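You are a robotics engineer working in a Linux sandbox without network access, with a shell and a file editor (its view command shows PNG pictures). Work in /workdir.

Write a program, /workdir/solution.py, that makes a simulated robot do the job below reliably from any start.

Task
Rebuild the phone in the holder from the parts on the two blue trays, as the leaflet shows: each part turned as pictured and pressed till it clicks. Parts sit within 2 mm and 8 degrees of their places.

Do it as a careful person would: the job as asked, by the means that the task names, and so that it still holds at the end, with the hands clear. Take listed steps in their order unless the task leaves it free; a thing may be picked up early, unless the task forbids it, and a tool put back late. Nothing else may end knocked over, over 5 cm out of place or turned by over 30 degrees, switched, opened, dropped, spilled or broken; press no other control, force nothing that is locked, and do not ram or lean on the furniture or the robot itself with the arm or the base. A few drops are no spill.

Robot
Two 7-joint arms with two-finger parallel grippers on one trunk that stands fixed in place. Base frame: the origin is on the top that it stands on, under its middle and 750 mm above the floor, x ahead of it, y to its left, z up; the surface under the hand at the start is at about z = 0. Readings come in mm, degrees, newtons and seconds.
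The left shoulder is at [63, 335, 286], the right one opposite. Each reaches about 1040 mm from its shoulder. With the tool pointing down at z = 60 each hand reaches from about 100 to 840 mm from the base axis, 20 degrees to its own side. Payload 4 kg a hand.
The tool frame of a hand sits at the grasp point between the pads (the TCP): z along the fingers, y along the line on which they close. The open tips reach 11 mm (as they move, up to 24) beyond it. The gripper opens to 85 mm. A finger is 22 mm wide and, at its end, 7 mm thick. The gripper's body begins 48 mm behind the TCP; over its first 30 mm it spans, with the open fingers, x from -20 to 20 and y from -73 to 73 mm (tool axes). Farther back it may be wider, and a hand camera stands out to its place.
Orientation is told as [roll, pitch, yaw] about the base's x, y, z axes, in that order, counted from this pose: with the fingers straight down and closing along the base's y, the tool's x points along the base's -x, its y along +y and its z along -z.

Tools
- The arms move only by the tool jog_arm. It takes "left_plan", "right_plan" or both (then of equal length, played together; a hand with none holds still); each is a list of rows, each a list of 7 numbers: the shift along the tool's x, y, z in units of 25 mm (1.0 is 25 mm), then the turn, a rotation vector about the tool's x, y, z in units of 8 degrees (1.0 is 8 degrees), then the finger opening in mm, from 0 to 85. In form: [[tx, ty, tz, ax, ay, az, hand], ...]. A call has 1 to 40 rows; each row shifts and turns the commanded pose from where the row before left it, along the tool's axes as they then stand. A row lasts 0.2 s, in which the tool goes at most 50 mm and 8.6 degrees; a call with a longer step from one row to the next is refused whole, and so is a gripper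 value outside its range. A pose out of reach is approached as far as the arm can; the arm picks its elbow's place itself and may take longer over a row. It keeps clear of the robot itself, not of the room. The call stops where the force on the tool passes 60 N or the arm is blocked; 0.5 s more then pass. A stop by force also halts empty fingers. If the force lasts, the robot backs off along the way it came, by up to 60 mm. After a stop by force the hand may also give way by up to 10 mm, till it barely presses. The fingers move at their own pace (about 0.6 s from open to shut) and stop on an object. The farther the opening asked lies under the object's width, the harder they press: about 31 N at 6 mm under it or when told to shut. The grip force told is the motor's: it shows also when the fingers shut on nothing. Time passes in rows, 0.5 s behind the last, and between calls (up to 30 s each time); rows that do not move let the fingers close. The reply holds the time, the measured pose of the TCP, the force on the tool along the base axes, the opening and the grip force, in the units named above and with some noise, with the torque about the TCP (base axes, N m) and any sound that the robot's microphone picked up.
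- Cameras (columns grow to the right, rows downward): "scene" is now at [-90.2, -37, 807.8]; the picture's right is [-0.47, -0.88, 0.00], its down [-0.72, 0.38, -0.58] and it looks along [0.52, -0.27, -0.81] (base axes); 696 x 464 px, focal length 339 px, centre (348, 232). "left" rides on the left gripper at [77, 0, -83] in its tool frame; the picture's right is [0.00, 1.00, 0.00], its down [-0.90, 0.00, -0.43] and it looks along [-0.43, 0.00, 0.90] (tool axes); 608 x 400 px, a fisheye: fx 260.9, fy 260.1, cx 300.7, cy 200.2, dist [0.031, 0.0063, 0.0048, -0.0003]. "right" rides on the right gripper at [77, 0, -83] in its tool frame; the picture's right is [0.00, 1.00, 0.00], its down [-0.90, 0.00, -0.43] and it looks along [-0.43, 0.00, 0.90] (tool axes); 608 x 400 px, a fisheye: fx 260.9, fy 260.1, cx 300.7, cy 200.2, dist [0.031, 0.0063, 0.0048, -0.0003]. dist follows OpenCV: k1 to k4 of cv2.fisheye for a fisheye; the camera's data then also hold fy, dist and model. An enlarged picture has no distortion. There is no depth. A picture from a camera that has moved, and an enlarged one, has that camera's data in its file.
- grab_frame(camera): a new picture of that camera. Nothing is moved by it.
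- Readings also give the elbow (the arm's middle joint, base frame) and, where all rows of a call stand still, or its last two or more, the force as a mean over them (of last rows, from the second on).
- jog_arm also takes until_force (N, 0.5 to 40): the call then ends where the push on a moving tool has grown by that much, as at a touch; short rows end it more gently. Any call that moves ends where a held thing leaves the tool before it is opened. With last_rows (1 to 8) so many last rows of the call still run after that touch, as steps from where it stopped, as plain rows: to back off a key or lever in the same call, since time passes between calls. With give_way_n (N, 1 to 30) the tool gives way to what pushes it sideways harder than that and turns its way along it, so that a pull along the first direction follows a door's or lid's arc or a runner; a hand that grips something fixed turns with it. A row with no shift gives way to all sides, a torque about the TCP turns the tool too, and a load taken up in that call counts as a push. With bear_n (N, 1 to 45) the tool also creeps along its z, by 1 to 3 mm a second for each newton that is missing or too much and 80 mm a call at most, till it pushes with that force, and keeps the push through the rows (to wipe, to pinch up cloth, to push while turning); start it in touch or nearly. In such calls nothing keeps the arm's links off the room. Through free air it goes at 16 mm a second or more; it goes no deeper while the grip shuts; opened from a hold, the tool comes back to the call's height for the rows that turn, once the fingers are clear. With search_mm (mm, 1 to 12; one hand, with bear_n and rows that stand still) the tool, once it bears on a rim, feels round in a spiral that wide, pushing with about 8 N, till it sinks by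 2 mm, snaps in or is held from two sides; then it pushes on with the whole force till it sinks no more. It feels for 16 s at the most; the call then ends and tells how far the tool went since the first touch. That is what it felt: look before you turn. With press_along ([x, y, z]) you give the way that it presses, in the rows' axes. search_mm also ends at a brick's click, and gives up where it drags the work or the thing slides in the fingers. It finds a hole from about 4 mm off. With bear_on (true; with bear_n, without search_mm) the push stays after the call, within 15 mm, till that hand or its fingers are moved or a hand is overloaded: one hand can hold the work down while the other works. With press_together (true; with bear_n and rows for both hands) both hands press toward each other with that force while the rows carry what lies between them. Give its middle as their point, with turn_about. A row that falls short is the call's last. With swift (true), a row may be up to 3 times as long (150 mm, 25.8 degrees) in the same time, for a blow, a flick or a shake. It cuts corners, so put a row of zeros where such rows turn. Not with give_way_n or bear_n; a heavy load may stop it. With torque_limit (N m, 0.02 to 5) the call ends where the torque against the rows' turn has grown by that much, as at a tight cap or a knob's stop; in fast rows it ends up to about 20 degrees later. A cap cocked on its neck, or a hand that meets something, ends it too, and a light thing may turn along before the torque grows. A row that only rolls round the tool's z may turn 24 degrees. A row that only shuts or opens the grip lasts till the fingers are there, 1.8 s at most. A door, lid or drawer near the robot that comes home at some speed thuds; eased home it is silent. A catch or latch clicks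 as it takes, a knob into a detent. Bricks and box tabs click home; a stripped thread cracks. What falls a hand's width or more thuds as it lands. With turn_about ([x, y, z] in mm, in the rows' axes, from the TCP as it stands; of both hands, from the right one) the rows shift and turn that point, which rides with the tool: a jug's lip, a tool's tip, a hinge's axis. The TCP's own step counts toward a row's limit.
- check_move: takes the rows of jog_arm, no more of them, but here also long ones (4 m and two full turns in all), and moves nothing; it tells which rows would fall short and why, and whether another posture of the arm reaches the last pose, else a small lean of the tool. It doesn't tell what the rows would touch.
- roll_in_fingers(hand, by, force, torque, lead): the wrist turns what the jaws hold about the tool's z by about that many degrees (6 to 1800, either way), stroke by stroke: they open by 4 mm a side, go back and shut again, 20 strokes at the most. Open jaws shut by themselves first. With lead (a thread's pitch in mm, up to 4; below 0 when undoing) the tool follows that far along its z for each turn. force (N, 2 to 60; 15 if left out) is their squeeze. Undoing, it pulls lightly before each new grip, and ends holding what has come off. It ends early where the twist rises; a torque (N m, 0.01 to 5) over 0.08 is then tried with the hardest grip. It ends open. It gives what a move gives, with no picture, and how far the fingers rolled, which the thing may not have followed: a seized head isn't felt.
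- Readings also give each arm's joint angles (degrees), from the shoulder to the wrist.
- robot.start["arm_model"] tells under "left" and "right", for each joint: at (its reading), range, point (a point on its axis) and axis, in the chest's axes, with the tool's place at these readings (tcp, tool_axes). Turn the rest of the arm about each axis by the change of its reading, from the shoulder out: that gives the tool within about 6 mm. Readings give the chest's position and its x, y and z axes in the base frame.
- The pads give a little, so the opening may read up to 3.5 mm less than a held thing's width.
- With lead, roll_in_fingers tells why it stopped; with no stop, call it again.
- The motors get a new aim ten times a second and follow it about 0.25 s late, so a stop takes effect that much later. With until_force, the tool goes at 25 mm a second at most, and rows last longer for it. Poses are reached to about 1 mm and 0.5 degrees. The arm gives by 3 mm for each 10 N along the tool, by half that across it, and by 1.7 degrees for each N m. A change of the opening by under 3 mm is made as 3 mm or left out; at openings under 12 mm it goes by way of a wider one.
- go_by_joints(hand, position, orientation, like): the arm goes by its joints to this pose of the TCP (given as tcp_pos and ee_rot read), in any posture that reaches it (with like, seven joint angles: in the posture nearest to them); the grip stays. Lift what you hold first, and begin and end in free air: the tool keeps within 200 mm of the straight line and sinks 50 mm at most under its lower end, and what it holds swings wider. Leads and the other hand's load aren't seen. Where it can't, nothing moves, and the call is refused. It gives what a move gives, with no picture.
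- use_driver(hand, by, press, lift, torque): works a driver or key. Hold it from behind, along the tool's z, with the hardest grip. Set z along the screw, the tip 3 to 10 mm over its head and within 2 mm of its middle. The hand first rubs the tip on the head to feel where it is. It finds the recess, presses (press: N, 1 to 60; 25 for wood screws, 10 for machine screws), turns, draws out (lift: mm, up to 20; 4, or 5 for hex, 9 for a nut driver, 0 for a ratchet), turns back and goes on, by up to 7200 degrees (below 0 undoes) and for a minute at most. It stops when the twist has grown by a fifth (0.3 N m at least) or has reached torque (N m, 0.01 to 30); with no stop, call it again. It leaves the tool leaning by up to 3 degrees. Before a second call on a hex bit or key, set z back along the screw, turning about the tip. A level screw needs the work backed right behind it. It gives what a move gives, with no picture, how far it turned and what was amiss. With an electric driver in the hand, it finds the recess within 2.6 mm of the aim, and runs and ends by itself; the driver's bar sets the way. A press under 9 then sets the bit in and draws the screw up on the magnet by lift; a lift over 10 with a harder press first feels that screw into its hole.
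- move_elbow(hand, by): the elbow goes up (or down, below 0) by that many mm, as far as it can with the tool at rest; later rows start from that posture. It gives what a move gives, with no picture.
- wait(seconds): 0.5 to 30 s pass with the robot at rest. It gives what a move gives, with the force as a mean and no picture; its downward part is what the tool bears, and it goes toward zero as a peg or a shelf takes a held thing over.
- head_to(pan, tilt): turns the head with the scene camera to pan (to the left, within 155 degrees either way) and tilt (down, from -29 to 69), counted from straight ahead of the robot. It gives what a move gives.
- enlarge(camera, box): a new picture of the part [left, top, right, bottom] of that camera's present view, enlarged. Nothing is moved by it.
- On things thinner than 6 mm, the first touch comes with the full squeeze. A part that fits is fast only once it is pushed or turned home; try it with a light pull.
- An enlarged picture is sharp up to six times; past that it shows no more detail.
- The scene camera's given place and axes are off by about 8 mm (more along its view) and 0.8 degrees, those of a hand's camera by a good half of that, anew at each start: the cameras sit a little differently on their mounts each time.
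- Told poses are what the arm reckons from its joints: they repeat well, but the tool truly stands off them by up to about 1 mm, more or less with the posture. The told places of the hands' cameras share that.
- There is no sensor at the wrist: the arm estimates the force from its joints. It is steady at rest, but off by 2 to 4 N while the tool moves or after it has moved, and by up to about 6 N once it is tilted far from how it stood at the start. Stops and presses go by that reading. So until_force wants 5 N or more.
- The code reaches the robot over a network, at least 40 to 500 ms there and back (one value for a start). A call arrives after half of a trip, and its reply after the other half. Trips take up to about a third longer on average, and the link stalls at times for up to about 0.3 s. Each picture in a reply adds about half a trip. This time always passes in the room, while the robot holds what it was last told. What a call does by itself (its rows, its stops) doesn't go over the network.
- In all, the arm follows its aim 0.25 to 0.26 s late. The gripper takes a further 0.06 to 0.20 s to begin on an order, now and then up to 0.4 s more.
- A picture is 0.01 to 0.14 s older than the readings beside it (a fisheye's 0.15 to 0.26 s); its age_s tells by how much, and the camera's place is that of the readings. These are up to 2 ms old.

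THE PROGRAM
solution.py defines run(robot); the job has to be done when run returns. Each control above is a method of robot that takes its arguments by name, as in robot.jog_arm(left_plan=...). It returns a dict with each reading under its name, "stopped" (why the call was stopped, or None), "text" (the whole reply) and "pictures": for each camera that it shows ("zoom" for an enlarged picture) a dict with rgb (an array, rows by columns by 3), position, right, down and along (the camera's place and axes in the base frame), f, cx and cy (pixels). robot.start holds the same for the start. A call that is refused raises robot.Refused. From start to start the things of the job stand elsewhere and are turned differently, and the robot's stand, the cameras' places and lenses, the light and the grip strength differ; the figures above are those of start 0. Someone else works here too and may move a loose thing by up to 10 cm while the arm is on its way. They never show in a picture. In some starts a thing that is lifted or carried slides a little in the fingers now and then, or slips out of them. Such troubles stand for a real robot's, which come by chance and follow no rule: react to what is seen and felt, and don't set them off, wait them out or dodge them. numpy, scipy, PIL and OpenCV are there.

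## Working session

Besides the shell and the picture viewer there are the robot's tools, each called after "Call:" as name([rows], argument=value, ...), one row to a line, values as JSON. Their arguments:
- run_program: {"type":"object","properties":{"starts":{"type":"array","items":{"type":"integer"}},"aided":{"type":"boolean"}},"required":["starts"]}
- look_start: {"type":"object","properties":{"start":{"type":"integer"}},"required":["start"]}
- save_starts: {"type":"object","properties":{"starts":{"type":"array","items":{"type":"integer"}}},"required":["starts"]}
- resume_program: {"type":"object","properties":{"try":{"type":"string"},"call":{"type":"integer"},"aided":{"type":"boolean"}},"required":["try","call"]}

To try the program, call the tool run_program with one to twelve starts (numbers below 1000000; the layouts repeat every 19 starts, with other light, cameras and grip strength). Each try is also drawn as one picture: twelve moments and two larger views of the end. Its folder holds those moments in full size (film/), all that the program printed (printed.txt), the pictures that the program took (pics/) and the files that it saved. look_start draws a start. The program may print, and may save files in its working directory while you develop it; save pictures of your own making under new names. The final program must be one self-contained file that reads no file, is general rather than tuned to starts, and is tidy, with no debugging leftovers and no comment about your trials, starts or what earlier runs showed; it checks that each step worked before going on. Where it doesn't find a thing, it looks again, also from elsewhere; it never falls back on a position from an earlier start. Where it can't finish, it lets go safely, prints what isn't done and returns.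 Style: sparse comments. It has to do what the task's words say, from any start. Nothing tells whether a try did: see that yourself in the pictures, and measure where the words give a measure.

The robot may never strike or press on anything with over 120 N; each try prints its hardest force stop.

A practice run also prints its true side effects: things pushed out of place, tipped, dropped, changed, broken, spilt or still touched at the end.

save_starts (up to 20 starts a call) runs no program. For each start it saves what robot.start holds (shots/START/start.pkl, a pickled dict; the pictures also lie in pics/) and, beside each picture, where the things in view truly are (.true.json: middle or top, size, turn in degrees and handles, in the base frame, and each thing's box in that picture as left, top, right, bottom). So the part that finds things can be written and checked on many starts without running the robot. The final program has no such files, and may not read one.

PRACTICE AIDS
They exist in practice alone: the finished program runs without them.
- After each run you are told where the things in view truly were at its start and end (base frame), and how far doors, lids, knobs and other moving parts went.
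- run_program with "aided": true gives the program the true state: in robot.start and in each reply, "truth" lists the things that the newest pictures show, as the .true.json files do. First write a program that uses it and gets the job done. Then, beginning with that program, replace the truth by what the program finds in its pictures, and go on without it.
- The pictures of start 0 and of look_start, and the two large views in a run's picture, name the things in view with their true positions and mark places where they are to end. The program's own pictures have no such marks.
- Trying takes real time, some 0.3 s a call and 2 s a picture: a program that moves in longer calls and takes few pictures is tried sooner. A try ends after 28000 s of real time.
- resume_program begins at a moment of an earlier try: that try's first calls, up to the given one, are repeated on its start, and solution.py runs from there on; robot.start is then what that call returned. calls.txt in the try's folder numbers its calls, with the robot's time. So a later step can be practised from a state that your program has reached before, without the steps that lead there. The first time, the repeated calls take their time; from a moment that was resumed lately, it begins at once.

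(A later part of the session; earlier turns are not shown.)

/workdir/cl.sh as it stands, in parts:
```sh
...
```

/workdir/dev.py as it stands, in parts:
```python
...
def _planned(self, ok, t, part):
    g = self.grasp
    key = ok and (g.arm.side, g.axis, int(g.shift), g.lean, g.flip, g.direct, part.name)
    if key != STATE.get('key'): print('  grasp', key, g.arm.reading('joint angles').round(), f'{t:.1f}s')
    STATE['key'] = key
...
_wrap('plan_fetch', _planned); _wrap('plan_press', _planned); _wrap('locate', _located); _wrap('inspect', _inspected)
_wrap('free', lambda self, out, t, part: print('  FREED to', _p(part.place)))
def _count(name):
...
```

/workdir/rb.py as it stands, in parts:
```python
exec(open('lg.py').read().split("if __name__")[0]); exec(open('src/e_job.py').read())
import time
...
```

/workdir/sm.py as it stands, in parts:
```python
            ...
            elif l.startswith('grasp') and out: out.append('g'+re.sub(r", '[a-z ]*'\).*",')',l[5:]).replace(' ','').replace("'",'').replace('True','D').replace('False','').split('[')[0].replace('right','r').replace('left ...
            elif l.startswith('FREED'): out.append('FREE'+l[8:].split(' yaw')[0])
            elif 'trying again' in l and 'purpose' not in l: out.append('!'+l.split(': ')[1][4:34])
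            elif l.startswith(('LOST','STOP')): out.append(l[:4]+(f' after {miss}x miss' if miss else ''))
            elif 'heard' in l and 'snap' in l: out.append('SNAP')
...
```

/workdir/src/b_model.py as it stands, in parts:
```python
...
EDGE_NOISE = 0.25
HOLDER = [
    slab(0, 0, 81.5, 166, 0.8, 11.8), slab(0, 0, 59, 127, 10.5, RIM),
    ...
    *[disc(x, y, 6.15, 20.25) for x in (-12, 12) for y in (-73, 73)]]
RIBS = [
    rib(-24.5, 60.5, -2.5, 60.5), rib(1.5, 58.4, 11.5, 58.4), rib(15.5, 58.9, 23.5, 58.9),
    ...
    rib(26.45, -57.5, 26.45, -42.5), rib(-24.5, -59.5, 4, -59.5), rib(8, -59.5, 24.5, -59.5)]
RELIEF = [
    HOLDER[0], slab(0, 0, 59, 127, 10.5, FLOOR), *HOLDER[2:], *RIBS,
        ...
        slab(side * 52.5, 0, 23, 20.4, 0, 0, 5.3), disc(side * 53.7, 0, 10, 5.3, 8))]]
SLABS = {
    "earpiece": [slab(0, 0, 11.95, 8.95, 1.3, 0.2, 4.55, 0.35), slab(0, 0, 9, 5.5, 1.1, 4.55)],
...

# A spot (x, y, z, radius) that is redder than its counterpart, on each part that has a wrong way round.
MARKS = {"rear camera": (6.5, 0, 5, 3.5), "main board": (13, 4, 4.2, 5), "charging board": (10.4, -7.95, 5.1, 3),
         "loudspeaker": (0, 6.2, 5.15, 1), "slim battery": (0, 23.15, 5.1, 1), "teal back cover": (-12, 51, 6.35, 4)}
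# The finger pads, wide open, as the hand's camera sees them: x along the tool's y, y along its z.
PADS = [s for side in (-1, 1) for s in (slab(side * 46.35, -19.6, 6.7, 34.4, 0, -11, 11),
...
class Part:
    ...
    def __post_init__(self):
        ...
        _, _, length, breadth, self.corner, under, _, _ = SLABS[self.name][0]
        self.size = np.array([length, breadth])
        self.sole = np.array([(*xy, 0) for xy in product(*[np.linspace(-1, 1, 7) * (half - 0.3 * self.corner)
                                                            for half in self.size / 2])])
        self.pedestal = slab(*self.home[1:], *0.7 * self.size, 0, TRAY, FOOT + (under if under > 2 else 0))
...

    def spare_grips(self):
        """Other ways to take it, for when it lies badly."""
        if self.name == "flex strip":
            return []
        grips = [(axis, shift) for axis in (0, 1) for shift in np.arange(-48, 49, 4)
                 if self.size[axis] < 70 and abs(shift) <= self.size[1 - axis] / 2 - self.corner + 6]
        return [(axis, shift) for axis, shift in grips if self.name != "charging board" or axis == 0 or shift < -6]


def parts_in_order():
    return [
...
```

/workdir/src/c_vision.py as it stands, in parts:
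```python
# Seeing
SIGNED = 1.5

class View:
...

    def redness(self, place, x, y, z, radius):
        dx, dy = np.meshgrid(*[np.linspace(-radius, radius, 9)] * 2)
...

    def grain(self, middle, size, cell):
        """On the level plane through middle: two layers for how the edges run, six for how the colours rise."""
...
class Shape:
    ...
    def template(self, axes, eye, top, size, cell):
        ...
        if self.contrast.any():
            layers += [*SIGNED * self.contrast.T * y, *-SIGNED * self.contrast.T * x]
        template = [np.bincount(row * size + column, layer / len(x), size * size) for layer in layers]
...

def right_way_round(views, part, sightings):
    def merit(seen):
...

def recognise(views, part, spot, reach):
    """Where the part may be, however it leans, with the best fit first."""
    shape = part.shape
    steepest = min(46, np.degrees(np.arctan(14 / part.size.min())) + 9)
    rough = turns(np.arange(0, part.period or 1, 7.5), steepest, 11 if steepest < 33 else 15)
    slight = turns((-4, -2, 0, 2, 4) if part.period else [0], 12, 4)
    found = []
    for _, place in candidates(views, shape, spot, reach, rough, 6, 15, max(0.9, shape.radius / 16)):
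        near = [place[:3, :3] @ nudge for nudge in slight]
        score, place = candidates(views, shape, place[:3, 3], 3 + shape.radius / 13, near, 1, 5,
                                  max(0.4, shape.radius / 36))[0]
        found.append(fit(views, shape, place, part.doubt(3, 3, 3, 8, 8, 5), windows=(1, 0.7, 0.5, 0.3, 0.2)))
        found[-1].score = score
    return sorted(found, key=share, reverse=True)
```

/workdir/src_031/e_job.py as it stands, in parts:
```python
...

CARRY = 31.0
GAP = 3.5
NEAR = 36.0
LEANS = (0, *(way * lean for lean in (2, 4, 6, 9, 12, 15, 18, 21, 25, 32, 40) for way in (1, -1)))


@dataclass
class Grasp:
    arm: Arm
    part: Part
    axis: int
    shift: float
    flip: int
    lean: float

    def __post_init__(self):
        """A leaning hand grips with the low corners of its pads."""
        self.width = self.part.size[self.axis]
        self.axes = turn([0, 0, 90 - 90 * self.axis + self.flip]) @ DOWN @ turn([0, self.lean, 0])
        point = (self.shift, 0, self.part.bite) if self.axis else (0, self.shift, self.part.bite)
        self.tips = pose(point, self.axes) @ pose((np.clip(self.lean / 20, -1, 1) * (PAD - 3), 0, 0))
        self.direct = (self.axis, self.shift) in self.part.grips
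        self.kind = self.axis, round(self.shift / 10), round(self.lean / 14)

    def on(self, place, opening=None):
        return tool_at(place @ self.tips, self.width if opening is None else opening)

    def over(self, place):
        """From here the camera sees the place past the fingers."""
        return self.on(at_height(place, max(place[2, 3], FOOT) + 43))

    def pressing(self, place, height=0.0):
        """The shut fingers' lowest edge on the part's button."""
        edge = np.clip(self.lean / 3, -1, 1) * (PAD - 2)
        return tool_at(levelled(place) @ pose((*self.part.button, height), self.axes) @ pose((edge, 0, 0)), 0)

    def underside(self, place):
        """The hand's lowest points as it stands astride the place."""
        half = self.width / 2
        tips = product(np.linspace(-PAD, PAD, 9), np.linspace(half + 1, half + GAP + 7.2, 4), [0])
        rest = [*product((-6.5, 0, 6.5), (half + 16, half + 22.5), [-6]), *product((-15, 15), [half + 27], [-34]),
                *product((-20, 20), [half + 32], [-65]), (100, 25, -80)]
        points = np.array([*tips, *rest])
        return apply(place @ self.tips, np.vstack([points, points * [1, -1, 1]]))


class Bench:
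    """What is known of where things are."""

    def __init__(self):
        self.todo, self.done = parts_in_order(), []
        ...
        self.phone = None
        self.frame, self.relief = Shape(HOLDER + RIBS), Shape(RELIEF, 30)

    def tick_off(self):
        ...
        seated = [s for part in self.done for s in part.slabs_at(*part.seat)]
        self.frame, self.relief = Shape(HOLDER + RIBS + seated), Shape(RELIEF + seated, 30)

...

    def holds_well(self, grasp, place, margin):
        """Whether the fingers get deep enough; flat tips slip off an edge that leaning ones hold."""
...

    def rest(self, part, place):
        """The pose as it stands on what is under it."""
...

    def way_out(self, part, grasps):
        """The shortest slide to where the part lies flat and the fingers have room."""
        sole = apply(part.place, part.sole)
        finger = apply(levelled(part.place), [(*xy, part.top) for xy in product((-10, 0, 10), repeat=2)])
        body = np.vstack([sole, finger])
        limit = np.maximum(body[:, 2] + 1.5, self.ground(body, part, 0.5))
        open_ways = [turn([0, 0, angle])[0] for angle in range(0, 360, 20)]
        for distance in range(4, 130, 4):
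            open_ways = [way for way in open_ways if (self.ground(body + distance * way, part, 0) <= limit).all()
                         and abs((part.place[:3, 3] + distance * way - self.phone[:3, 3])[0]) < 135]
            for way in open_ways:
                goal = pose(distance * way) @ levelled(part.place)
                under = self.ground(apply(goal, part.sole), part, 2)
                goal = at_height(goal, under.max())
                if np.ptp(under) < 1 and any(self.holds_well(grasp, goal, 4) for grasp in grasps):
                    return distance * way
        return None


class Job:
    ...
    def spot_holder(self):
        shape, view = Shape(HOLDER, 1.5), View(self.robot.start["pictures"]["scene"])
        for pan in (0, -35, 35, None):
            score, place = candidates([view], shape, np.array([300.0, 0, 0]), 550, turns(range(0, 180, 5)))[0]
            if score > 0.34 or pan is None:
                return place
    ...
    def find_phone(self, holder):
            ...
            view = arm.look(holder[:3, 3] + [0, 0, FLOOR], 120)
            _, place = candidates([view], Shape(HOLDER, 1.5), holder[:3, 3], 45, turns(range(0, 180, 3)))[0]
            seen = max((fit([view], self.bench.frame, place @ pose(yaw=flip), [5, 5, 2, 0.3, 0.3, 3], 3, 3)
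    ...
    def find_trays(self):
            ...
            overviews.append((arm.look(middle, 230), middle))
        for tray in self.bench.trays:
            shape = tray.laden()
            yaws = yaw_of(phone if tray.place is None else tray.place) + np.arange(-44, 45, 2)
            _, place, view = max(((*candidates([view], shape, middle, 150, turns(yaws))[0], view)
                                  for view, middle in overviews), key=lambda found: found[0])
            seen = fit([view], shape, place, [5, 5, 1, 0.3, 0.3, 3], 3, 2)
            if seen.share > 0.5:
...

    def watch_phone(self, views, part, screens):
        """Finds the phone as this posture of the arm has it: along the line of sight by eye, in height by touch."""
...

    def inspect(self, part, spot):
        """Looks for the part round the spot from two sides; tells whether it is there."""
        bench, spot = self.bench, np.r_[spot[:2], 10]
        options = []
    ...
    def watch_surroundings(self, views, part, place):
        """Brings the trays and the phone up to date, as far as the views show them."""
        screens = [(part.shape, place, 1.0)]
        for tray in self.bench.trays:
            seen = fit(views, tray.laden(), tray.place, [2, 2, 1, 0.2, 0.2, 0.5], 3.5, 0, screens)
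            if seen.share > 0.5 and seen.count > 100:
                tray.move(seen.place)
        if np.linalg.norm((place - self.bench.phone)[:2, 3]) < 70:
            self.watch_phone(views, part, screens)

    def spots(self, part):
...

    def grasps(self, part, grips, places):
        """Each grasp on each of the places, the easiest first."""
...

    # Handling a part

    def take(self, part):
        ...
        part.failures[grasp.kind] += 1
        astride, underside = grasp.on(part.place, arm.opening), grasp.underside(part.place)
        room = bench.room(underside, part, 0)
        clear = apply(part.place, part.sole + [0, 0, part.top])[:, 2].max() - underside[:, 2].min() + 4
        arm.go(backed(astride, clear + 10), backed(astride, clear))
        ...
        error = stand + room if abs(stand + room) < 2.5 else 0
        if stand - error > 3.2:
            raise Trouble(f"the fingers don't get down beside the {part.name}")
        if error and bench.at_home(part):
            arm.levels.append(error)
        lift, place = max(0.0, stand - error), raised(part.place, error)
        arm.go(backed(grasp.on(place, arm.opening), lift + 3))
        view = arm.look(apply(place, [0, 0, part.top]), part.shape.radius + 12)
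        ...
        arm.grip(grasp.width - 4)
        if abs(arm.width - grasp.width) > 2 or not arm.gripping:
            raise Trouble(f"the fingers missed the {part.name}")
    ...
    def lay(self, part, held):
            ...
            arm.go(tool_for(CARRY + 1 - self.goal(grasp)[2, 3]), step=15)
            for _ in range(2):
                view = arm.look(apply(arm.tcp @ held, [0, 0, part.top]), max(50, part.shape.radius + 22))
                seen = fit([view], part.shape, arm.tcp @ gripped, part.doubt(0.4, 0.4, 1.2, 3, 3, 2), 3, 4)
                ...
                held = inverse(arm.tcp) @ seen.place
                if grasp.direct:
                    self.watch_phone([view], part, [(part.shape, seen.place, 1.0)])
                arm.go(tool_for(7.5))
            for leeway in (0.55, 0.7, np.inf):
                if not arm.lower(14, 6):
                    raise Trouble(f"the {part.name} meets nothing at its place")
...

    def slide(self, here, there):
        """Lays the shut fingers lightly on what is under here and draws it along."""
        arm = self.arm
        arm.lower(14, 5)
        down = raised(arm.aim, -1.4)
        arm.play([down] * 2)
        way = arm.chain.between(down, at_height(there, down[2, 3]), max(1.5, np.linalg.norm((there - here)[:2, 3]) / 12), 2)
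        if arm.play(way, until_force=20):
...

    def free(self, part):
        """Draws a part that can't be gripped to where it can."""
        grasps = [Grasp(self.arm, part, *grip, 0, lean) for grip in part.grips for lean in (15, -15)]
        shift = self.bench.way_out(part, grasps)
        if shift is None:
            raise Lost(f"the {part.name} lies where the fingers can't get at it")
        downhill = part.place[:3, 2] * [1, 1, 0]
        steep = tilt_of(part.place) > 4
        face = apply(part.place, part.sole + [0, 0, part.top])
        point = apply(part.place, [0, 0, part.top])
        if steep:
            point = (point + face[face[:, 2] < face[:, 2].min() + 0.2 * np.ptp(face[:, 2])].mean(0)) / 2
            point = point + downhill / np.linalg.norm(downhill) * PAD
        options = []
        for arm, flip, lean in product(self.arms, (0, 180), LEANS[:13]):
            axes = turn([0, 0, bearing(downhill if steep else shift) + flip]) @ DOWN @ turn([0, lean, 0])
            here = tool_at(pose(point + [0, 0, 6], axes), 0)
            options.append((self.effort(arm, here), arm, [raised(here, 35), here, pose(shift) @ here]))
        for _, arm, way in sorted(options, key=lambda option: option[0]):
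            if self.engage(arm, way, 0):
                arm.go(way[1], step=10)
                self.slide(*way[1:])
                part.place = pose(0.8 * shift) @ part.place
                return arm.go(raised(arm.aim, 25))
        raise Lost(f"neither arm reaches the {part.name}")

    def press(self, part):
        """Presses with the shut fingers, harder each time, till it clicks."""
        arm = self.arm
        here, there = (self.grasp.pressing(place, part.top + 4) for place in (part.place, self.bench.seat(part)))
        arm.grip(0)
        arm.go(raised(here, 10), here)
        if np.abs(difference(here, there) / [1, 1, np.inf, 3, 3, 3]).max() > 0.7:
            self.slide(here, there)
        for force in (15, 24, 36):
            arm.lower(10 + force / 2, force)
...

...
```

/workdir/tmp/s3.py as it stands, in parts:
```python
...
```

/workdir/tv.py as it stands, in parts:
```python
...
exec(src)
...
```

```bash
cd /workdir
./cl.sh 032_start13 "board cover" "teal" | sed -n 18,60p | grep -v locate
```

```text
3296 l take.lower tips [291.79 -137.92 7.28] w 38.3 0.0 STOP 
 v345 take d [0.35 -0.99 -0.51 -0.08 -0.45 0.04] z 6.06 s0.85 n 712
3300 l take.grip tips [291.08 -138.56 8.09] w 30.7 17.9 
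 v346 lay d [-0.1 -0.07 -0.16 0.02 -0.73 -0.] z 31.58 s0.75 n 596
 v346 ph d [0.38 -0.15 0.28 -0.37 -0.65 0.16] z -0.60 s0.36 n 1297
 v347 lay d [-0.11 -0.05 -0.11 0.01 -0.89 0.07] z 26.13 s0.79 n 595
 v347 ph d [0.09 -0.17 0.52 -0.05 0.33 0.06] z -0.36 s0.41 n 1193
3311 l lay.lower tips [326.75 -52.92 23.77] w 30.7 18.3 STOP 
3313 l lay.grip tips [326.51 -52.96 24.01] w 35.1 0.0 
 grasp ('left', 0, 0, 0, 0, True, 'board cover') [16. 64. -76. 99. 65. 74. 72.] 0.1s
 v348 ph d [0.06 -0.06 0.28 -0.38 0.12 0.1] z -0.60 s0.54 n 2089
 OFF True [0.38 -1.08 -0.43] level -0.88
3326 l slide.lower tips [324.66 -49.9 21.26] w 0.0 21.3 STOP 
3327 l press.slide tips [324.7 -50. 21.26] w 0.0 21.6 
3328 l press.slide tips [325.06 -49.84 21.26] w 0.0 20.6 
3331 l press.lower tips [325.16 -49.6 21.26] w 0.0 20.4 STOP 
3334 l press.lower tips [325.06 -49.7 21.16] w 0.0 21.0 STOP 
3339 l press.lower tips [325.64 -50.34 21.16] w 0.0 21.0 STOP 
 v349 ph d [-0. -0.05 0.14 -0.14 0.19 0.04] z -0.74 s0.55 n 2180
 OFF True [0.5 -1.21 -0.13] level -0.88
3349 l slide.lower tips [324.8 -49.88 21.46] w 0.0 20.6 STOP 
3350 l press.slide tips [324.9 -50.08 21.46] w 0.0 21.4 
3351 l press.slide tips [325.46 -50.18 21.06] w 0.0 21.2 
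3353 l press.lower tips [325.7 -49.98 21.16] w 0.0 21.1 STOP 
3357 l press.lower tips [325.5 -50.18 21.16] w 0.0 21.0 STOP 
3361 l press.lower tips [325.9 -50.28 21.06] w 0.0 21.3 STOP 
 v350 ph d [0.01 -0.06 0.15 -0.14 0.2 0.06] z -0.73 s0.54 n 2161
 OFF True [0.76 -1.32 -0.33] level -0.88
3372 l take.lower tips [325.2 -49.9 17.18] w 60.0 3.2 STOP 
board cover: the left arm fell short of its aim; trying again
3375 l let_go.lower tips [325.07 -50.1 18.13] w 58.9 18.1 STOP 
3377 l let_go.grip tips [325.17 -50.14 19.24] w 63.5 0.0 
 grasp ('left', 0, 0, 9, 0, True, 'board cover') [14. 66. -76. 93. 57. 74. 82.] 0.0s
```

```bash
cd /workdir && python - <<'E'
v=open('src/c_vision.py').read()
a=v.index('def right_way_round(')
v=v[:a].replace("SIGNED = 1.5\n","").replace("*SIGNED * self","*1.5 * self").replace("*-SIGNED * self","*-1.5 * self")+'''def recognise(views, part, spot, reach):
    """Where the part may be, however it leans, with the best fit first."""
    shape = part.shape
    steepest = min(46, np.degrees(np.arctan(14 / part.size.min())) + 9)
    rough = turns(np.arange(0, part.period or 1, 7.5), steepest, 11 if steepest < 33 else 15)
    slight = turns((-4, -2, 0, 2, 4) if part.period else [0], 12, 4)

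    def fitted(guess):
        return fit(views, shape, guess, part.doubt(3, 3, 3, 8, 8, 5), windows=(1, 0.7, 0.5, 0.3, 0.2))

    found = []
    for _, place in candidates(views, shape, spot, reach, rough, 5, 15, max(0.9, shape.radius / 16)):
        near = [place[:3, :3] @ nudge for nudge in slight]
        _, place = candidates(views, shape, place[:3, 3], 3 + shape.radius / 13, near, 1, 5, max(0.4, shape.radius / 36))[0]
        found.append(fitted(place))
    found.sort(key=share, reverse=True)
    top, angle = pose((0, 0, part.top)), min(9, 250 / shape.radius)
    for size in (1, 0.5):
        steps = np.vstack([np.eye(6)[2:5], -np.eye(6)[2:5]]) * size * [0, 0, 3, angle, angle, 0]
        guesses = [levelled(found[0].place @ top), *(nudged(found[0].place @ top, step) for step in steps)]
        found[0] = max(found[0], *(fitted(guess @ inverse(top)) for guess in guesses), key=share)
    return found
'''
a=v.index('    def redness('); b=v.index('    def grain(')
v=v[:a]+v[b:]
open('src/c_vision.py','w').write(v)

m=open('src/b_model.py').read()
a=m.index('# A spot (x, y'); b=m.index('# The finger pads')
m=m[:a]+m[b:]
m=m.replace("""        self.size = np.array([length, breadth])
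""","""        self.size = np.array([length, breadth])
        self.rim = float(self.shape.slabs[(self.shape.slabs[:, 2:4] > 0.93 * self.size).all(1), 6].max())
""")
a=m.index('    def spare_grips'); b=m.index('def parts_in_order')
m=m[:a]+'''    def spare_grips(self):
        """The ways to take it when it lies badly."""
        if self.name == "flex strip" or not self.period:
            return self.grips
        grips = [(axis, shift) for axis in (0, 1) for shift in range(-48, 49, 4)
                 if self.size[axis] < 70 and abs(shift) <= self.size[1 - axis] / 2 - self.corner + 6]
        return [(axis, shift) for axis, shift in grips if self.name != "charging board" or axis == 0 or shift < -6]


'''+m[b:]
open('src/b_model.py','w').write(m)

j=open('src/e_job.py').read()
a=j.index('CARRY = '); b=j.index('    def on(self')
j=j[:a]+'''CARRY = 31.0
NEAR = 40.0
BLUNT = 2.1
LEANS = (0, *(way * lean for lean in (2, 4, 6, 9, 12, 15, 18, 21, 25, 32) for way in (1, -1)))
SLANTS = (0, *(way * lean for lean in (10, 20, 28, 38) for way in (1, -1)))


def underside(half, gap=0.0):
    """The hand's lowest points, counted from the middle of its tips, as the fingers shut by gap to half."""
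    edge = [(x, 0) for x in np.linspace(BLUNT - PAD, PAD - BLUNT, 7)] + [(-PAD, -1.3), (PAD, -1.3)]
    tips = [(x, y, z) for x, z in edge for y in np.linspace(half + 1, half + gap + 7.2, 4)]
    rest = [*product((-6.5, 0, 6.5), (half + 13, half + gap + 19), [-6]), *product((-15, 15), [half + 27], [-34]),
            *product((-20, 20), [half + 32], [-65]), (100, 25, -80)]
    points = np.array([*tips, *rest])
    return np.vstack([points, points * [1, -1, 1]])


@dataclass
class Grasp:
    part: Part
    axis: int
    shift: float
    flip: int
    lean: float
    roll: float = 0.0
    direct: bool = True     # whether the part goes straight to its seat

    def __post_init__(self):
        """A leaning hand grips with the low corners of its pads."""
        part, across = self.part, np.eye(3)[1 - self.axis]
        self.width = part.size[self.axis]
        self.gap = 3.5 if self.direct else 2.5
        self.opening = self.width + 2 * self.gap
        self.axes = turn([0, 0, 90 - 90 * self.axis + self.flip]) @ DOWN @ turn([0, self.lean, 0])
        depth = part.rim - part.bite if self.direct else 4.5 + self.width / 2 * abs(np.sin(np.radians(self.roll)))
        self.tips = (pose(self.shift * across + [0, 0, part.rim], turn(self.roll * across))
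                     @ pose((0, 0, -depth), self.axes) @ pose((np.clip(self.lean / 20, -1, 1) * (PAD - 3), 0, 0)))
        self.kind = self.axis, round(self.shift / 10), round(self.lean / 14)

'''+j[b:]
a=j.index('    def underside(self'); b=j.index('class Bench')
j=j[:a]+'''    def underside(self, place):
        return apply(place @ self.tips, underside(self.width / 2, self.gap))

    def overlap(self, place, lift):
        """How far the part's sides get in between the flat of the pads, if the hand stays that much too high."""
        part = self.part
        edges = np.full((2, 41, 3), part.rim)
        edges[..., self.axis] = [[-self.width / 2], [self.width / 2]]
        edges[..., 1 - self.axis] = np.linspace(-1, 1, 41) * max(part.size[1 - self.axis] / 2 - part.corner, 0)
        x, _, z = apply(inverse(backed(place @ self.tips, lift)) @ place, edges).T
        return np.minimum(-z - BLUNT, PAD - np.abs(x)).max(0).min()


'''+j[b:]
a=j.index('    def holds_well'); b=j.index('    def rest(')
j=j[:a]+'''    def overlap(self, grasp, place, margin):
        return grasp.overlap(place, max(0, -self.room(grasp.underside(place), grasp.part, margin)))

'''+j[b:]
j=j.replace("any(self.holds_well(grasp, goal, 4) for grasp in grasps)","any(self.overlap(grasp, goal, 4) > 0.4 for grasp in grasps)")
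j=j.replace('''    def way_out(self, part, grasps):
        """The shortest slide to where the part lies flat and the fingers have room."""
''','''    def ways_out(self, part):
        """Slides to where the part lies flat and the fingers have room, the shortest first."""
        grasps = [Grasp(part, *grip, 0, lean, direct=False) for grip in part.grips for lean in (28, -28)]
''')
j=j.replace("""        sole = apply(part.place, part.sole)
        finger = apply(levelled(part.place), [(*xy, part.top) for xy in product((-10, 0, 10), repeat=2)])
        body = np.vstack([sole, finger])
        limit = np.maximum(body[:, 2] + 1.5, self.ground(body, part, 0.5))
        open_ways = [turn([0, 0, angle])[0] for angle in range(0, 360, 20)]
        for distance in range(4, 130, 4):
            open_ways = [way for way in open_ways if (self.ground(body + distance * way, part, 0) <= limit).all()
                         and abs((part.place[:3, 3] + distance * way - self.phone[:3, 3])[0]) < 135]
            for way in open_ways:
                goal = pose(distance * way) @ levelled(part.place)
                under = self.ground(apply(goal, part.sole), part, 2)
                goal = at_height(goal, under.max())
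                if np.ptp(under) < 1 and any(self.overlap(grasp, goal, 4) > 0.4 for grasp in grasps):
                    return distance * way
        return None
""","""        sole = apply(part.place, part.sole)
        limit = np.maximum(sole[:, 2] + 1.2, self.ground(sole, part, 0.5))
        found = []
        for angle in range(0, 360, 15):
            for shift in np.outer(range(4, 130, 4), turn([0, 0, angle])[0]):
                goal = pose(shift) @ levelled(part.place)
                if (self.ground(sole + shift, part, -0.7) > limit).any() or abs(goal[0, 3] - self.phone[0, 3]) > 135:
                    break
                under = self.ground(apply(goal, part.sole), part, 2)
                goal = at_height(goal, under.max())
                if np.ptp(under) < 1 and any(self.overlap(grasp, goal, 4) > 0.4 for grasp in grasps):
                    found.append(shift)
                    break
        return sorted(found, key=np.linalg.norm)
""")
a=j.index('    def watch_phone'); b=j.index('    def inspect')
j=j[:a]+'''    def watch_phone(self, views, part, place):
        """Finds the phone as this posture of the arm has it: along the line of sight by eye, in height by touch."""
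        bench, screens = self.bench, [(part.shape, place, 1.0)]
        level = np.mean(self.arm.levels or bench.phone[2, 3])
        seen = fit(views, bench.frame, levelled(bench.phone, level), [3, 3, 0.01, 0.01, 0.01, 1], 3.5, 0.5, screens)
        seen = fit(views, bench.frame, seen.place, [3, 3, 3, 0.4, 0.4, 1], screens=screens)
        if seen.share < 0.35 or seen.count < 500 * len(views):
            return False
        seat = on_level(seen.place @ pose(part.seat), views[0].camera[:3, 3], level + part.seat[2])
        bench.phone = levelled(seat) @ inverse(pose(part.seat))
        return True

    def locate(self, part):
        """Looks at the part's pedestal or seat, if it should be there; tells whether it is."""
        bench, seated = self.bench, self.bench.at_seat(part)
        if not (self.plan_press(part) if seated else bench.at_home(part) and self.plan_fetch(part)):
            return False
        view = self.arm.look(apply(part.place, [0, 0, part.top]), max(55, part.shape.radius + 25))
        _, place = candidates([view], part.shape, part.place[:3, 3], 9, turns(np.arange(0, part.period or 1, 5)))[0]
        seen = fit([view], part.shape, place, part.doubt(5, 5, 1.5, 0.5, 0.5, 5), 2.5, 4)
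        seen.place = turned_like(seen.place, part.place, part.period)
        if seated:
            self.watch_phone([view], part, part.place)
            screens = [(bench.frame, bench.phone, -0.1)]
            seen = max((fit([view], part.shape, guess, part.doubt(2, 2, 1, 4, 4, 3), 1, 0, screens)
                        for guess in (seen.place, raised(bench.seat(part), PROUD))), key=share)
        if seen.share < 0.5:
            return False
        level = bench.seat(part)[2, 3] + 1.2 * PROUD if seated else FOOT
        part.place = levelled(on_level(seen.place, view.camera[:3, 3], level))
        return bench.at_seat(part) if seated else bench.at_home(part)

'''+j[b:]
j=j.replace("spot = self.bench, np.r_[spot[:2], 10]","spot = self.bench, np.r_[spot[:2], 12]")
j=j.replace("""        screens = [(part.shape, place, 1.0)]
        for tray in self.bench.trays:
            seen = fit(views, tray.laden(), tray.place, [2, 2, 1, 0.2, 0.2, 0.5], 3.5, 0, screens)
            if seen.share > 0.5 and seen.count > 100:
                tray.move(seen.place)
        if np.linalg.norm((place - self.bench.phone)[:2, 3]) < 70:
            self.watch_phone(views, part, screens)
""","""        for tray in self.bench.trays:
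            seen = fit(views, tray.laden(), tray.place, [2, 2, 1, 0.2, 0.2, 0.5], 3.5, 0, [(part.shape, place, 1.0)])
            if seen.share > 0.5 and seen.count > 100:
                tray.move(seen.place)
        self.watch_phone(views, part, place)
""")
a=j.index('    def grasps(self'); b=j.index('    # Handling a part')
j=j[:a]+'''    def nominal(self, part, place):
        """The grasps that have room in the phone, each with what speaks against it."""
        return [(4 * rank + abs(lean) / 2, Grasp(part, *grip, flip, lean), place)
                for (rank, grip), flip, lean in product(enumerate(part.grips), (0, 180), LEANS)]

    def makeshift(self, part):
        """The same for a part that lies badly. The fingers follow its slope from side to side, or close more level."""
        options = []
        for twist, (axis, shift) in product(range(0, 360, part.period or 30), part.spare_grips()):
            place = part.place @ pose(yaw=twist)
            slope = (1 - 2 * axis) * np.degrees(np.arctan2(place[2, axis], place[2, 2]))
            rolls = {0} if abs(slope) < 3 else {0, np.clip(slope / 2, -8, 8), np.clip(slope, -15, 15)}
            for flip, lean, roll in product((0, 180), SLANTS, rolls):
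                grasp = Grasp(part, axis, shift, flip, lean, roll, direct=False)
                spin = abs(yaw_of(inverse(place) @ self.goal(grasp)))
                if tilt_of(grasp.on(place)) < 40:
                    options.append((abs(shift) / 2 + abs(lean) / 6 + abs(roll) / 2 + spin / 30, grasp, place))
        return options

    def goal(self, grasp):
        """The seat; or the pedestal, to take the part anew from there."""
        return self.bench.seat(grasp.part) if grasp.direct else self.bench.tray(grasp.part).home(grasp.part)

    def easiest(self, options):
        options = [(cost + self.effort(arm, grasp.on(place)), arm, grasp, place)
                   for cost, grasp, place in options for arm in self.arms]
        return [option[1:] for option in sorted(options, key=lambda option: option[0])]

    def plan_fetch(self, part):
        """Brings a hand over the part that can take it and set it down; tells whether there is one."""
        return (self.bench.at_home(part) and self.fetch_by(self.nominal(part, part.place))
                or self.fetch_by(self.makeshift(part)))

    def fetch_by(self, options):
        sound = []
        for cost, grasp, place in options:
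            for margin, risk in ((2, 0), (0.7, 15)):
                overlap = self.bench.overlap(grasp, place, margin)
                if overlap > 0.4:
                    risk += 12 * grasp.part.failures[grasp.kind] + 20 * max(0, (0.8 if grasp.direct else 1.8) - overlap)
                    sound.append((cost + risk, grasp, place))
                    break
        for arm, grasp, place in self.easiest(sound):
            goal = self.goal(grasp)
            start, end = (grasp.on(at_height(at, CARRY)) for at in (place, goal))
            way = [grasp.over(place), grasp.on(raised(place, -3)), start,
                   *arm.chain.between(start, end, 500, 90), grasp.on(goal), grasp.over(goal)]
            if self.engage(arm, way, grasp.opening):
                self.grasp, grasp.part.place = grasp, place
                return True
        return False

    def plan_press(self, part):
        for arm, grasp, seat in self.easiest(self.nominal(part, self.bench.seat(part))):
            if self.engage(arm, [grasp.over(seat), grasp.pressing(seat)], grasp.opening):
                self.grasp = grasp
                return True
        raise Trouble(f"neither arm reaches the {part.name}'s place")

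'''+j[b:]
j=j.replace("""        astride, underside = grasp.on(part.place, arm.opening), grasp.underside(part.place)
        room = bench.room(underside, part, 0)
        clear = apply(part.place, part.sole + [0, 0, part.top])[:, 2].max() - underside[:, 2].min() + 4""","""        astride, lowest = grasp.on(part.place, arm.opening), grasp.underside(part.place)
        room = bench.room(lowest, part, 0)
        clear = apply(part.place, part.sole + [0, 0, part.top])[:, 2].max() - lowest[:, 2].min() + 4""")
j=j.replace("""        if stand - error > 3.2:
            raise Trouble(f"the fingers don't get down beside the {part.name}")
        if error and bench.at_home(part):
            arm.levels.append(error)
        lift, place = max(0.0, stand - error), raised(part.place, error)
""","""        lift, place = max(0.0, stand - error - 0.4), raised(part.place, error)
        if grasp.overlap(place, lift) < 0.3:
            raise Trouble(f"the fingers don't get down beside the {part.name}")
        if error and bench.at_home(part):
            arm.levels.append(error)
""")
j=j.replace("""        if abs(arm.width - grasp.width) > 2 or not arm.gripping:""","""        if abs(arm.width - grasp.width) > 2 + abs(grasp.roll) / 8 or not arm.gripping:""")
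j=j.replace("""            for _ in range(2):
                view = arm.look(apply(arm.tcp @ held""","""            for _ in range(2 * grasp.direct):
                view = arm.look(apply(arm.tcp @ held""")
j=j.replace("""                if grasp.direct:
                    self.watch_phone([view], part, [(part.shape, seen.place, 1.0)])
                arm.go(tool_for(7.5))
""","""                if not self.watch_phone([view], part, seen.place):
                    raise Trouble("the phone isn't seen where it was")
                arm.go(tool_for(7.5))
            if not grasp.direct:
                arm.go(tool_for(10))
""")
j=j.replace("if not arm.lower(14, 6):","if not arm.lower(16, 6):")
a=j.index('    def slide(self'); b=j.index('    def press(self')
j=j[:a]+'''    def free(self, part):
        """Pushes a part that can't be gripped to where it can, or draws it there if there is no room behind it."""
        bench, hand = self.bench, underside(0)
        middle, face = (apply(part.place, points + np.array([0, 0, part.rim])) for points in (0, part.sole))
        options = []
        for shift, yaw, lean in product(bench.ways_out(part), (0, 90, 180, 270), (0, 10, -10)):
            way = shift / np.linalg.norm(shift)
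            axes = turn([0, 0, bearing(way) + yaw]) @ DOWN @ turn([0, lean, 0])
            back = (middle - face) @ way
            behind = pose(middle - way * (back.max() + 3 + (7.2 if yaw % 180 else PAD)), axes)
            behind = raised(behind, -bench.room(apply(behind, hand), part, 1.5))
            above = pose(middle, axes)
            above = raised(above, face[:, 2].max() - apply(above, hand)[:, 2].min())
            ways = [("draw", 25, above, shift)] if bench.room(apply(pose(middle, axes), hand), part, 1) > 0.5 else []
            if apply(behind, hand)[:, 2].min() < face[back > back.max() - 2, 2].mean() - 1.4:
                ways.append(("push", 0, behind, shift + 4 * way))
            for (manner, cost, tips, run), arm in product(ways, self.arms):
                kind = manner, round(bearing(way) / 60)
                here = tool_at(raised(tips, 5), 0)
                cost += 30 * part.failures[kind] + np.linalg.norm(shift) / 3 + self.effort(arm, here)
                options.append((cost, arm, kind, shift, [at_height(here, 85), here, pose(run) @ here]))
        for _, arm, kind, shift, way in sorted(options, key=lambda option: option[0]):
            if self.engage(arm, way, 0):
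                part.failures[kind] += 1
                arm.go(way[1], step=10)
                arm.lower(22, 6)
                self.slide(way[2], **({"bear_n": 8} if kind[0] == "draw" else {"until_force": 15}))
                part.place = pose(0.7 * shift) @ part.place
                return arm.go(at_height(arm.aim, 70))
        raise Lost(f"the {part.name} lies where the fingers can't get at it")

    def slide(self, there, **options):
        """Moves the hand to over there, at the height that it has."""
        arm = self.arm
        step = max(1.5, np.linalg.norm((there - arm.aim)[:2, 3]) / 20)
        if arm.play(arm.chain.between(arm.aim, at_height(there, arm.aim[2, 3]), step, 2), **options) or "bear_n" in options:
            arm.start_afresh()

'''+j[b:]
j=j.replace("""            self.slide(here, there)
""","""            arm.lower(14, 5)
            arm.play([raised(arm.aim, -1.4)] * 2)
            self.slide(there, until_force=20)
""")
open('src/e_job.py','w').write(j)
d=open('dev.py').read()
d=d.replace("key = ok and (g.arm.side, g.axis, int(g.shift), g.lean, g.flip, g.direct, part.name)","key = ok and (self.arm.side, g.axis, int(g.shift), g.lean, round(g.roll), g.direct, part.name)").replace("print('  grasp', key, g.arm.reading('joint angles').round(), f'{t:.1f}s')","print('  grasp', key, f'ov {self.bench.overlap(g, part.place, 0.7):.2f}' if ok else '', self.arm.reading('joint angles').round(), f'{t:.1f}s')")
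d=d.replace("print('  FREED to', _p(part.place))","print('  FREED to', _p(part.place), [k for k in part.failures if k[0] in ('push', 'draw') and part.failures[k]])")
open('dev.py','w').write(d)
p=open('tmp/plan.py').read().replace("g=j.grasp; g.arm.go","g=j.grasp; g.arm=j.arm; g.arm.go").replace("g2=j.grasp","g2=j.grasp; g2.arm=j.arm"); open('tmp/plan.py','w').write(p)
E
./build.sh dev.py; grep -n "MARKS\|right_way\|GAP\|grasp.arm" src/*.py; (python tmp/plan.py 0 1 2 3 6 > tmp/p1.txt 2>&1 & python tmp/plan.py 9 10 13 16 > tmp/p2.txt 2>&1; wait); cat tmp/p1.txt tmp/p2.txt
```

```text
0 [ 297. -349.] r0 r0 r0 r90/-9>r0 r90 l90* l0/2 l-90 l-90 r90/-4*>l0 r90>l0+ l90 r0/-12>r0 r90/-2 gap 120 mast 150 wall 175 t 10
1 [297. 101.] r180 r180 l180 l-90* l90* l90 l180 r90 r90 r90 l90* r90 r90 l90 gap 103 mast 116 wall 100 t 8
2 [297.  51.] r0 r0 r0 r90 r90 r90 r0 r-90* r90/-9*>r0 r90 r90 r90 r90 l90* gap 106 mast 119 wall 152 t 8
3 [ 297. -349.] r180 r180 r180 r90 r90 l90 l180/-2 l-90* l-90 r90/-4*>l0 r90>l0 l90 r0/-2>r0 r90/-2+ gap 106 mast 103 wall 175 t 11
6 [297. -49.] l0 l0 r0 r90 r90 r90 r0 r-90* r-90 r-90 r-90/2*>r0 r-90 r-90 l90* gap 150 mast 119 wall 172 t 8
9 [297. -49.] r0 r0 r0 r90 r90 r90 r0 r-90* r-90 r-90/2>r0 l90* l90 l90 r90/-15>r0 gap 122 mast 114 wall 163 t 9
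10 [ 297. -349.] r180 l180/-9>r0 r180 r90 r90 l90 l180/-2 l-90* l-90 r90/-4*>l0 r90>l0 l90 r90/-12*>r0 r90/-2 gap 100 mast 94 wall 162 t 12
13 [297. -49.] l0 l0 l0/-2>l0 l-90 r90* r90 r0 r-90* r-90 r90* l90 l90 l90 r90/-2>r0 gap 127 mast 120 wall 172 t 8
16 [ 247. -299.] r0>r2 l0 l0 r90/-6>l0 l90 l90>l-2 l0/6 l-90* l-90 r90/-15*>l0 r90/-9>l0 l90 r90/-18>l0 r90/-12>l0 gap 99 mast 122 wall 134 t 16
```

```bash
cd /workdir && cat > tmp/flip.py <<'E'
exec(open('rb.py').read())
P={p.name:p for p in parts_in_order()}; out={}
for run in ('031_start41','031_start43','032_start7','032_start13','026_start38','026_start54'):
    L=pickle.load(open(f'runs/{run}/log.pkl','rb'))
    for n,p in P.items():
        if p.period!=360: continue
        for i in [i for i,v in enumerate(L['views']) if v['tag'].startswith(n+' ') and v['tag'].split()[-1] in('locate','sightings')][:2]:
            fs=[f for f in L['fits'] if f['view']==i and f['who'] in('locate','sightings')]
            if not fs: continue
            f=max(fs,key=lambda f:f['share']); v=mkview(L['views'][i]); pl=f['place']; r=[]
            for fl in (0,180):
                s,q=candidates([v],p.shape,pl[:3,3]+[2,-1,.5],9,turns(yaw_of(pl)+fl+np.array([-2.5,2.5])))[0]; r.append(s)
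                if not fl: sh=fit([v],p.shape,q,p.doubt(5,5,1.5,.5,.5,5),2.5,4).share
            out.setdefault(n,[]).append(f'{r[0]:.2f}/{r[1]:.2f}({sh:.2f})')
for n in out: print(n,*out[n])
H=pickle.load(open('tmp/holders.pkl','rb')); S=Shape(HOLDER,1.5); o=[]
for d in sorted(glob.glob('shots/*')):
    k=int(d.split('/')[1]); v=View(pickle.load(open(d+'/start.pkl','rb'))['pictures']['scene'])
    C=candidates([v],S,np.array([300.,0,0]),550,turns(range(0,180,5)),4); far=[s for s,q in C if np.linalg.norm((q-H[k%19])[:2,3])>60]
    o.append(f'{k}:{C[0][0]:.2f}/{max(far or [0]):.2f}'+('' if np.linalg.norm((C[0][1]-H[k%19])[:2,3])<35 else '!!'))
print(*o)
E
python tmp/flip.py
```

```text
rear camera 0.88/0.63(0.71) 0.76/0.49(0.70) 0.88/0.58(0.87) 0.78/0.49(0.78) 0.90/0.64(0.76) 0.79/0.54(0.85) 0.79/0.54(0.80) 0.85/0.60(0.92) 0.77/0.51(0.82) 0.73/0.53(0.91) 0.71/0.47(0.83)
main board 0.57/0.26(0.81) 0.58/0.30(0.71) 0.59/0.32(0.83) 0.57/0.31(0.75) 0.53/0.23(0.80) 0.57/0.25(0.82) 0.59/0.26(0.84) 0.58/0.29(0.82) 0.57/0.28(0.83) 0.56/0.28(0.82)
charging board 0.57/0.25(0.76) 0.56/0.24(0.71) 0.58/0.24(0.77) 0.55/0.29(0.65) 0.60/0.23(0.69) 0.60/0.24(0.68) 0.52/0.26(0.58) 0.60/0.28(0.75) 0.58/0.21(0.67) 0.61/0.29(0.70) 0.54/0.24(0.74)
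loudspeaker 1.06/0.66(0.91) 0.93/0.66(0.84) 1.04/0.60(0.91) 0.94/0.71(0.85) 1.08/0.67(0.81) 1.02/0.61(0.95) 1.05/0.64(0.97) 0.93/0.69(0.88) 1.06/0.68(0.95) 0.93/0.75(0.73)
slim battery 0.68/0.25(0.73) 0.66/0.36(0.66) 0.67/0.32(0.80) 0.58/0.31(0.73) 0.67/0.31(0.79) 0.61/0.26(0.76) 0.66/0.31(0.70) 0.63/0.34(0.65) 0.67/0.32(0.74) 0.61/0.35(0.72)
teal back cover 0.52/0.40(0.83) 0.43/0.29(0.67) 0.59/0.34(0.81) 0.50/0.33(0.78) 0.48/0.40(0.82) 0.51/0.38(0.84) 0.47/0.33(0.63) 0.61/0.38(0.77) 0.43/0.32(0.72) 0.57/0.39(0.73) 0.47/0.31(0.65)
0:0.42/0.28 1:0.42/0.33 10:0.38/0.28 11:0.40/0.35 12:0.40/0.34 13:0.40/0.33 14:0.40/0.27 15:0.42/0.26 16:0.40/0.25 17:0.40/0.34 18:0.41/0.36 2:0.36/0.35 3:0.42/0.28 4:0.38/0.26 5:0.39/0.35 6:0.37/0.33 7:0.43/0.35 8:0.42/0.35 9:0.39/0.33
```

```bash
cd /workdir && cat > tmp/hs.py <<'E'
import sys,glob,pickle
exec(''.join(open(f'{sys.argv[1]}/{f}').read() for f in ('a_geom.py','b_model.py','c_vision.py')))
H=pickle.load(open('tmp/holders.pkl','rb')); S=Shape(HOLDER,1.5); o=[]
for k in (1,2,5,7,11,18):
    v=View(pickle.load(open(f'shots/{k}/start.pkl','rb'))['pictures']['scene'])
    C=candidates([v],S,np.array([300.,0,0]),550,turns(range(0,180,5)),3)
    print(k,H[k][:2,3].round(),[(round(s,2),q[:2,3].round().tolist(),round(yaw_of(q))) for s,q in C])
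E
python tmp/hs.py src_031; python tmp/hs.py src
```

```text
1 [289. 114.] [(0.42, [288.0, 112.0], 90), (0.32, [156.0, -192.0], 80), (0.26, [226.0, -82.0], 170)]
2 [295.  51.] [(0.35, [294.0, 50.0], 90), (0.34, [270.0, -258.0], 85), (0.3, [324.0, -150.0], 175)]
5 [287.  61.] [(0.38, [284.0, 60.0], 90), (0.34, [272.0, -226.0], 90), (0.26, [320.0, -108.0], 0)]
7 [294. -46.] [(0.43, [292.0, -46.0], 90), (0.33, [256.0, -358.0], 75), (0.26, [332.0, -258.0], 165)]
11 [301. -54.] [(0.4, [300.0, -54.0], 90), (0.33, [244.0, -354.0], 85), (0.28, [294.0, -236.0], 175)]
18 [ 304. -102.] [(0.4, [302.0, -102.0], 90), (0.35, [344.0, -404.0], 95), (0.28, [376.0, -276.0], 5)]
1 [289. 114.] [(0.42, [288.0, 112.0], 90), (0.33, [156.0, -192.0], 80), (0.26, [224.0, -82.0], 170)]
2 [295.  51.] [(0.36, [294.0, 50.0], 90), (0.35, [270.0, -258.0], 85), (0.3, [324.0, -150.0], 170)]
5 [287.  61.] [(0.39, [284.0, 60.0], 90), (0.35, [274.0, -226.0], 90), (0.27, [320.0, -108.0], 0)]
7 [294. -46.] [(0.43, [292.0, -46.0], 90), (0.35, [256.0, -358.0], 75), (0.27, [332.0, -258.0], 165)]
11 [301. -54.] [(0.4, [300.0, -54.0], 90), (0.35, [244.0, -354.0], 85), (0.28, [294.0, -236.0], 175)]
18 [ 304. -102.] [(0.41, [302.0, -102.0], 90), (0.36, [344.0, -404.0], 95), (0.28, [376.0, -276.0], 5)]
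```

```bash
cd /workdir && cat > tmp/hs.py <<'E'
import sys,glob,pickle
exec(''.join(open(f'src/{f}').read() for f in ('a_geom.py','b_model.py','c_vision.py')))
H=pickle.load(open('tmp/holders.pkl','rb'))
tabs=[slab(side*52.5,0,23,20.4,0,0,5.3) for side in(-1,1)]
SS={'col':Shape(HOLDER[:4],1.5,'silver silver black black'.split()),'nophone':Shape(HOLDER[:1]+HOLDER[2:4],1.5,'silver black black'.split()),'tabs':Shape(HOLDER[:1]+HOLDER[2:4]+tabs,1.5,'silver black black silver silver'.split())}
pics=[(k,pickle.load(open(f'shots/{k}/start.pkl','rb'))['pictures']['scene']) for k in range(19)]
for n,S in SS.items():
  o=[]
  for k,p in pics:
    C=candidates([View(p)],S,np.array([300.,0,0]),550,turns(range(0,180,5)),4); far=[s for s,q in C if np.linalg.norm((q-H[k])[:2,3])>60]
    o.append(f'{C[0][0]:.2f}/{max(far or [0]):.2f}'+('' if np.linalg.norm((C[0][1]-H[k])[:2,3])<35 else '!!'))
  print(n,*o)
E
python tmp/hs.py
```

```text
col 0.69/0.36 0.67/0.42 0.52/0.44 0.69/0.36 0.63/0.34 0.61/0.45 0.61/0.45 0.67/0.44 0.67/0.41 0.63/0.42 0.64/0.36 0.66/0.43 0.65/0.45 0.65/0.43 0.67/0.35 0.68/0.32 0.67/0.32 0.65/0.45 0.66/0.44
nophone 0.76/0.43 0.80/0.46 0.63/0.49 0.81/0.44 0.75/0.44 0.76/0.49 0.80/0.48 0.80/0.45 0.79/0.43 0.77/0.44 0.76/0.46 0.80/0.47 0.78/0.49 0.80/0.48 0.79/0.44 0.78/0.44 0.81/0.43 0.79/0.52 0.81/0.51
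tabs 0.65/0.37 0.68/0.40 0.55/0.40 0.68/0.38 0.63/0.38 0.65/0.39 0.70/0.39 0.71/0.38 0.69/0.35 0.67/0.36 0.63/0.40 0.70/0.39 0.68/0.41 0.68/0.40 0.67/0.37 0.66/0.38 0.69/0.36 0.68/0.42 0.69/0.40
```

```bash
cd /workdir && python - <<'E'
m=open('src/b_model.py').read()
a=m.index('HOLDER = ['); b=m.index('RIBS = [')
m=m[:a]+'''PLATE = slab(0, 0, 81.5, 166, 0.8, 11.8)
TABS = [slab(x, 0, 23, 20.4, 0, 0, 5.3) for x in (-52.5, 52.5)]
CLAMPS = [slab(0, y, 43.5, 15, 1, 12, 18, 0.55) for y in (-72.2, 72.2)]
SCREWS = [disc(x, y, 6.15, 20.25) for x in (-12, 12) for y in (-73, 73)]
'''+m[b:]
a=m.index('RELIEF = ['); b=m.index('SLABS = {')
m=m[:a]+'''FRAME = [PLATE, slab(0, 0, 59, 127, 10.5, RIM), *CLAMPS, *SCREWS, *RIBS]
RELIEF = [PLATE, slab(0, 0, 59, 127, 10.5, FLOOR), *TABS, *CLAMPS, *SCREWS, *RIBS,
          *[s for side in (-1, 1) for s in (rib(side * 28.9, -56, side * 28.9, 56), disc(side * 53.7, 0, 10, 5.3, 8),
                                            rib(-22, side * 62.9, 22, side * 62.9))]]
'''+m[b:]
open('src/b_model.py','w').write(m)
j=open('src/e_job.py').read()
j=j.replace("""        self.frame, self.relief = Shape(HOLDER + RIBS), Shape(RELIEF, 30)
""","""        self.holder = Shape([PLATE, *TABS, *CLAMPS], 1.5, ["silver"] * 3 + ["black"] * 2)
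        self.frame, self.relief = Shape(FRAME), Shape(RELIEF, 30)
""").replace("Shape(HOLDER + RIBS + seated)","Shape(FRAME + seated)")
j=j.replace("""shape, view = Shape(HOLDER, 1.5), View(""","""shape, view = self.bench.holder, View(""").replace("score > 0.34 or","score > 0.5 or").replace("candidates([view], Shape(HOLDER, 1.5), holder","candidates([view], self.bench.holder, holder")
open('src/e_job.py','w').write(j)
E
grep -n HOLDER src/*.py; cat > exp.py <<'E'
CYCLES, FORCE_FREE = 2, 0.0
class _Home(Exception): pass
_take0, _plan_fetch0 = Job.take, Job.plan_fetch
def _take(self, part):
    if self.grasp.direct and STATE['drop'] is None and STATE.get('testing'): raise _Home
    return _take0(self, part)
def _plan_fetch(self, part):
    if not self.bench.at_home(part) and STATE.get('force'): STATE['force'] = False; return False
    return _plan_fetch0(self, part)
Job.take, Job.plan_fetch = _take, _plan_fetch
def _work(self):
    rng = np.random.default_rng(int(self.robot.start['pictures']['scene']['rgb'][::7, ::7].sum())); STATE['max'] = 7
    self.prepare(); b = self.bench; lost = False
    for part in list(b.todo):
        STATE['testing'] = True
        for k in range(CYCLES):
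            STATE['drops'] = lambda part: rng.uniform(0.1, 0.95); STATE['force'] = rng.random() < FORCE_FREE
            try: self.install(part); STATE['testing'] = False; break
            except _Home: print('HOME')
            except (Lost, SystemError) as e: print('LOST', e); _print('LOST', part.name, e); self.let_go(); lost = True; break
        else:
            STATE['testing'] = False; STATE['drops'] = lambda part: None; STATE['force'] = False
            if not lost: self.install(part)
        if not lost: b.tick_off()
        elif not STATE['testing'] and b.at_seat(part): pass
Job.work = _work
_spots0 = Job.spots
def _spots(self, part):
    for k, s in enumerate(_spots0(self, part)):
        if k < 5: yield s
Job.spots = _spots
E
sed -i "s/elif l.startswith(('LOST','STOP'))/elif l.startswith('HOME'): out.append('HOME')\n            elif l.startswith(('LOST','STOP'))/; s/out.append('FREE'+l\[8:\].split(' yaw')\[0\])/out.append('FREE'+l[8:].split(' yaw')[0]+''.join(re.findall('push|draw',l)[-1:]))/" sm.py; ./build.sh dev.py exp.py; python -c "import solution"; rm -f log.txt
```

```text
(no output)
```

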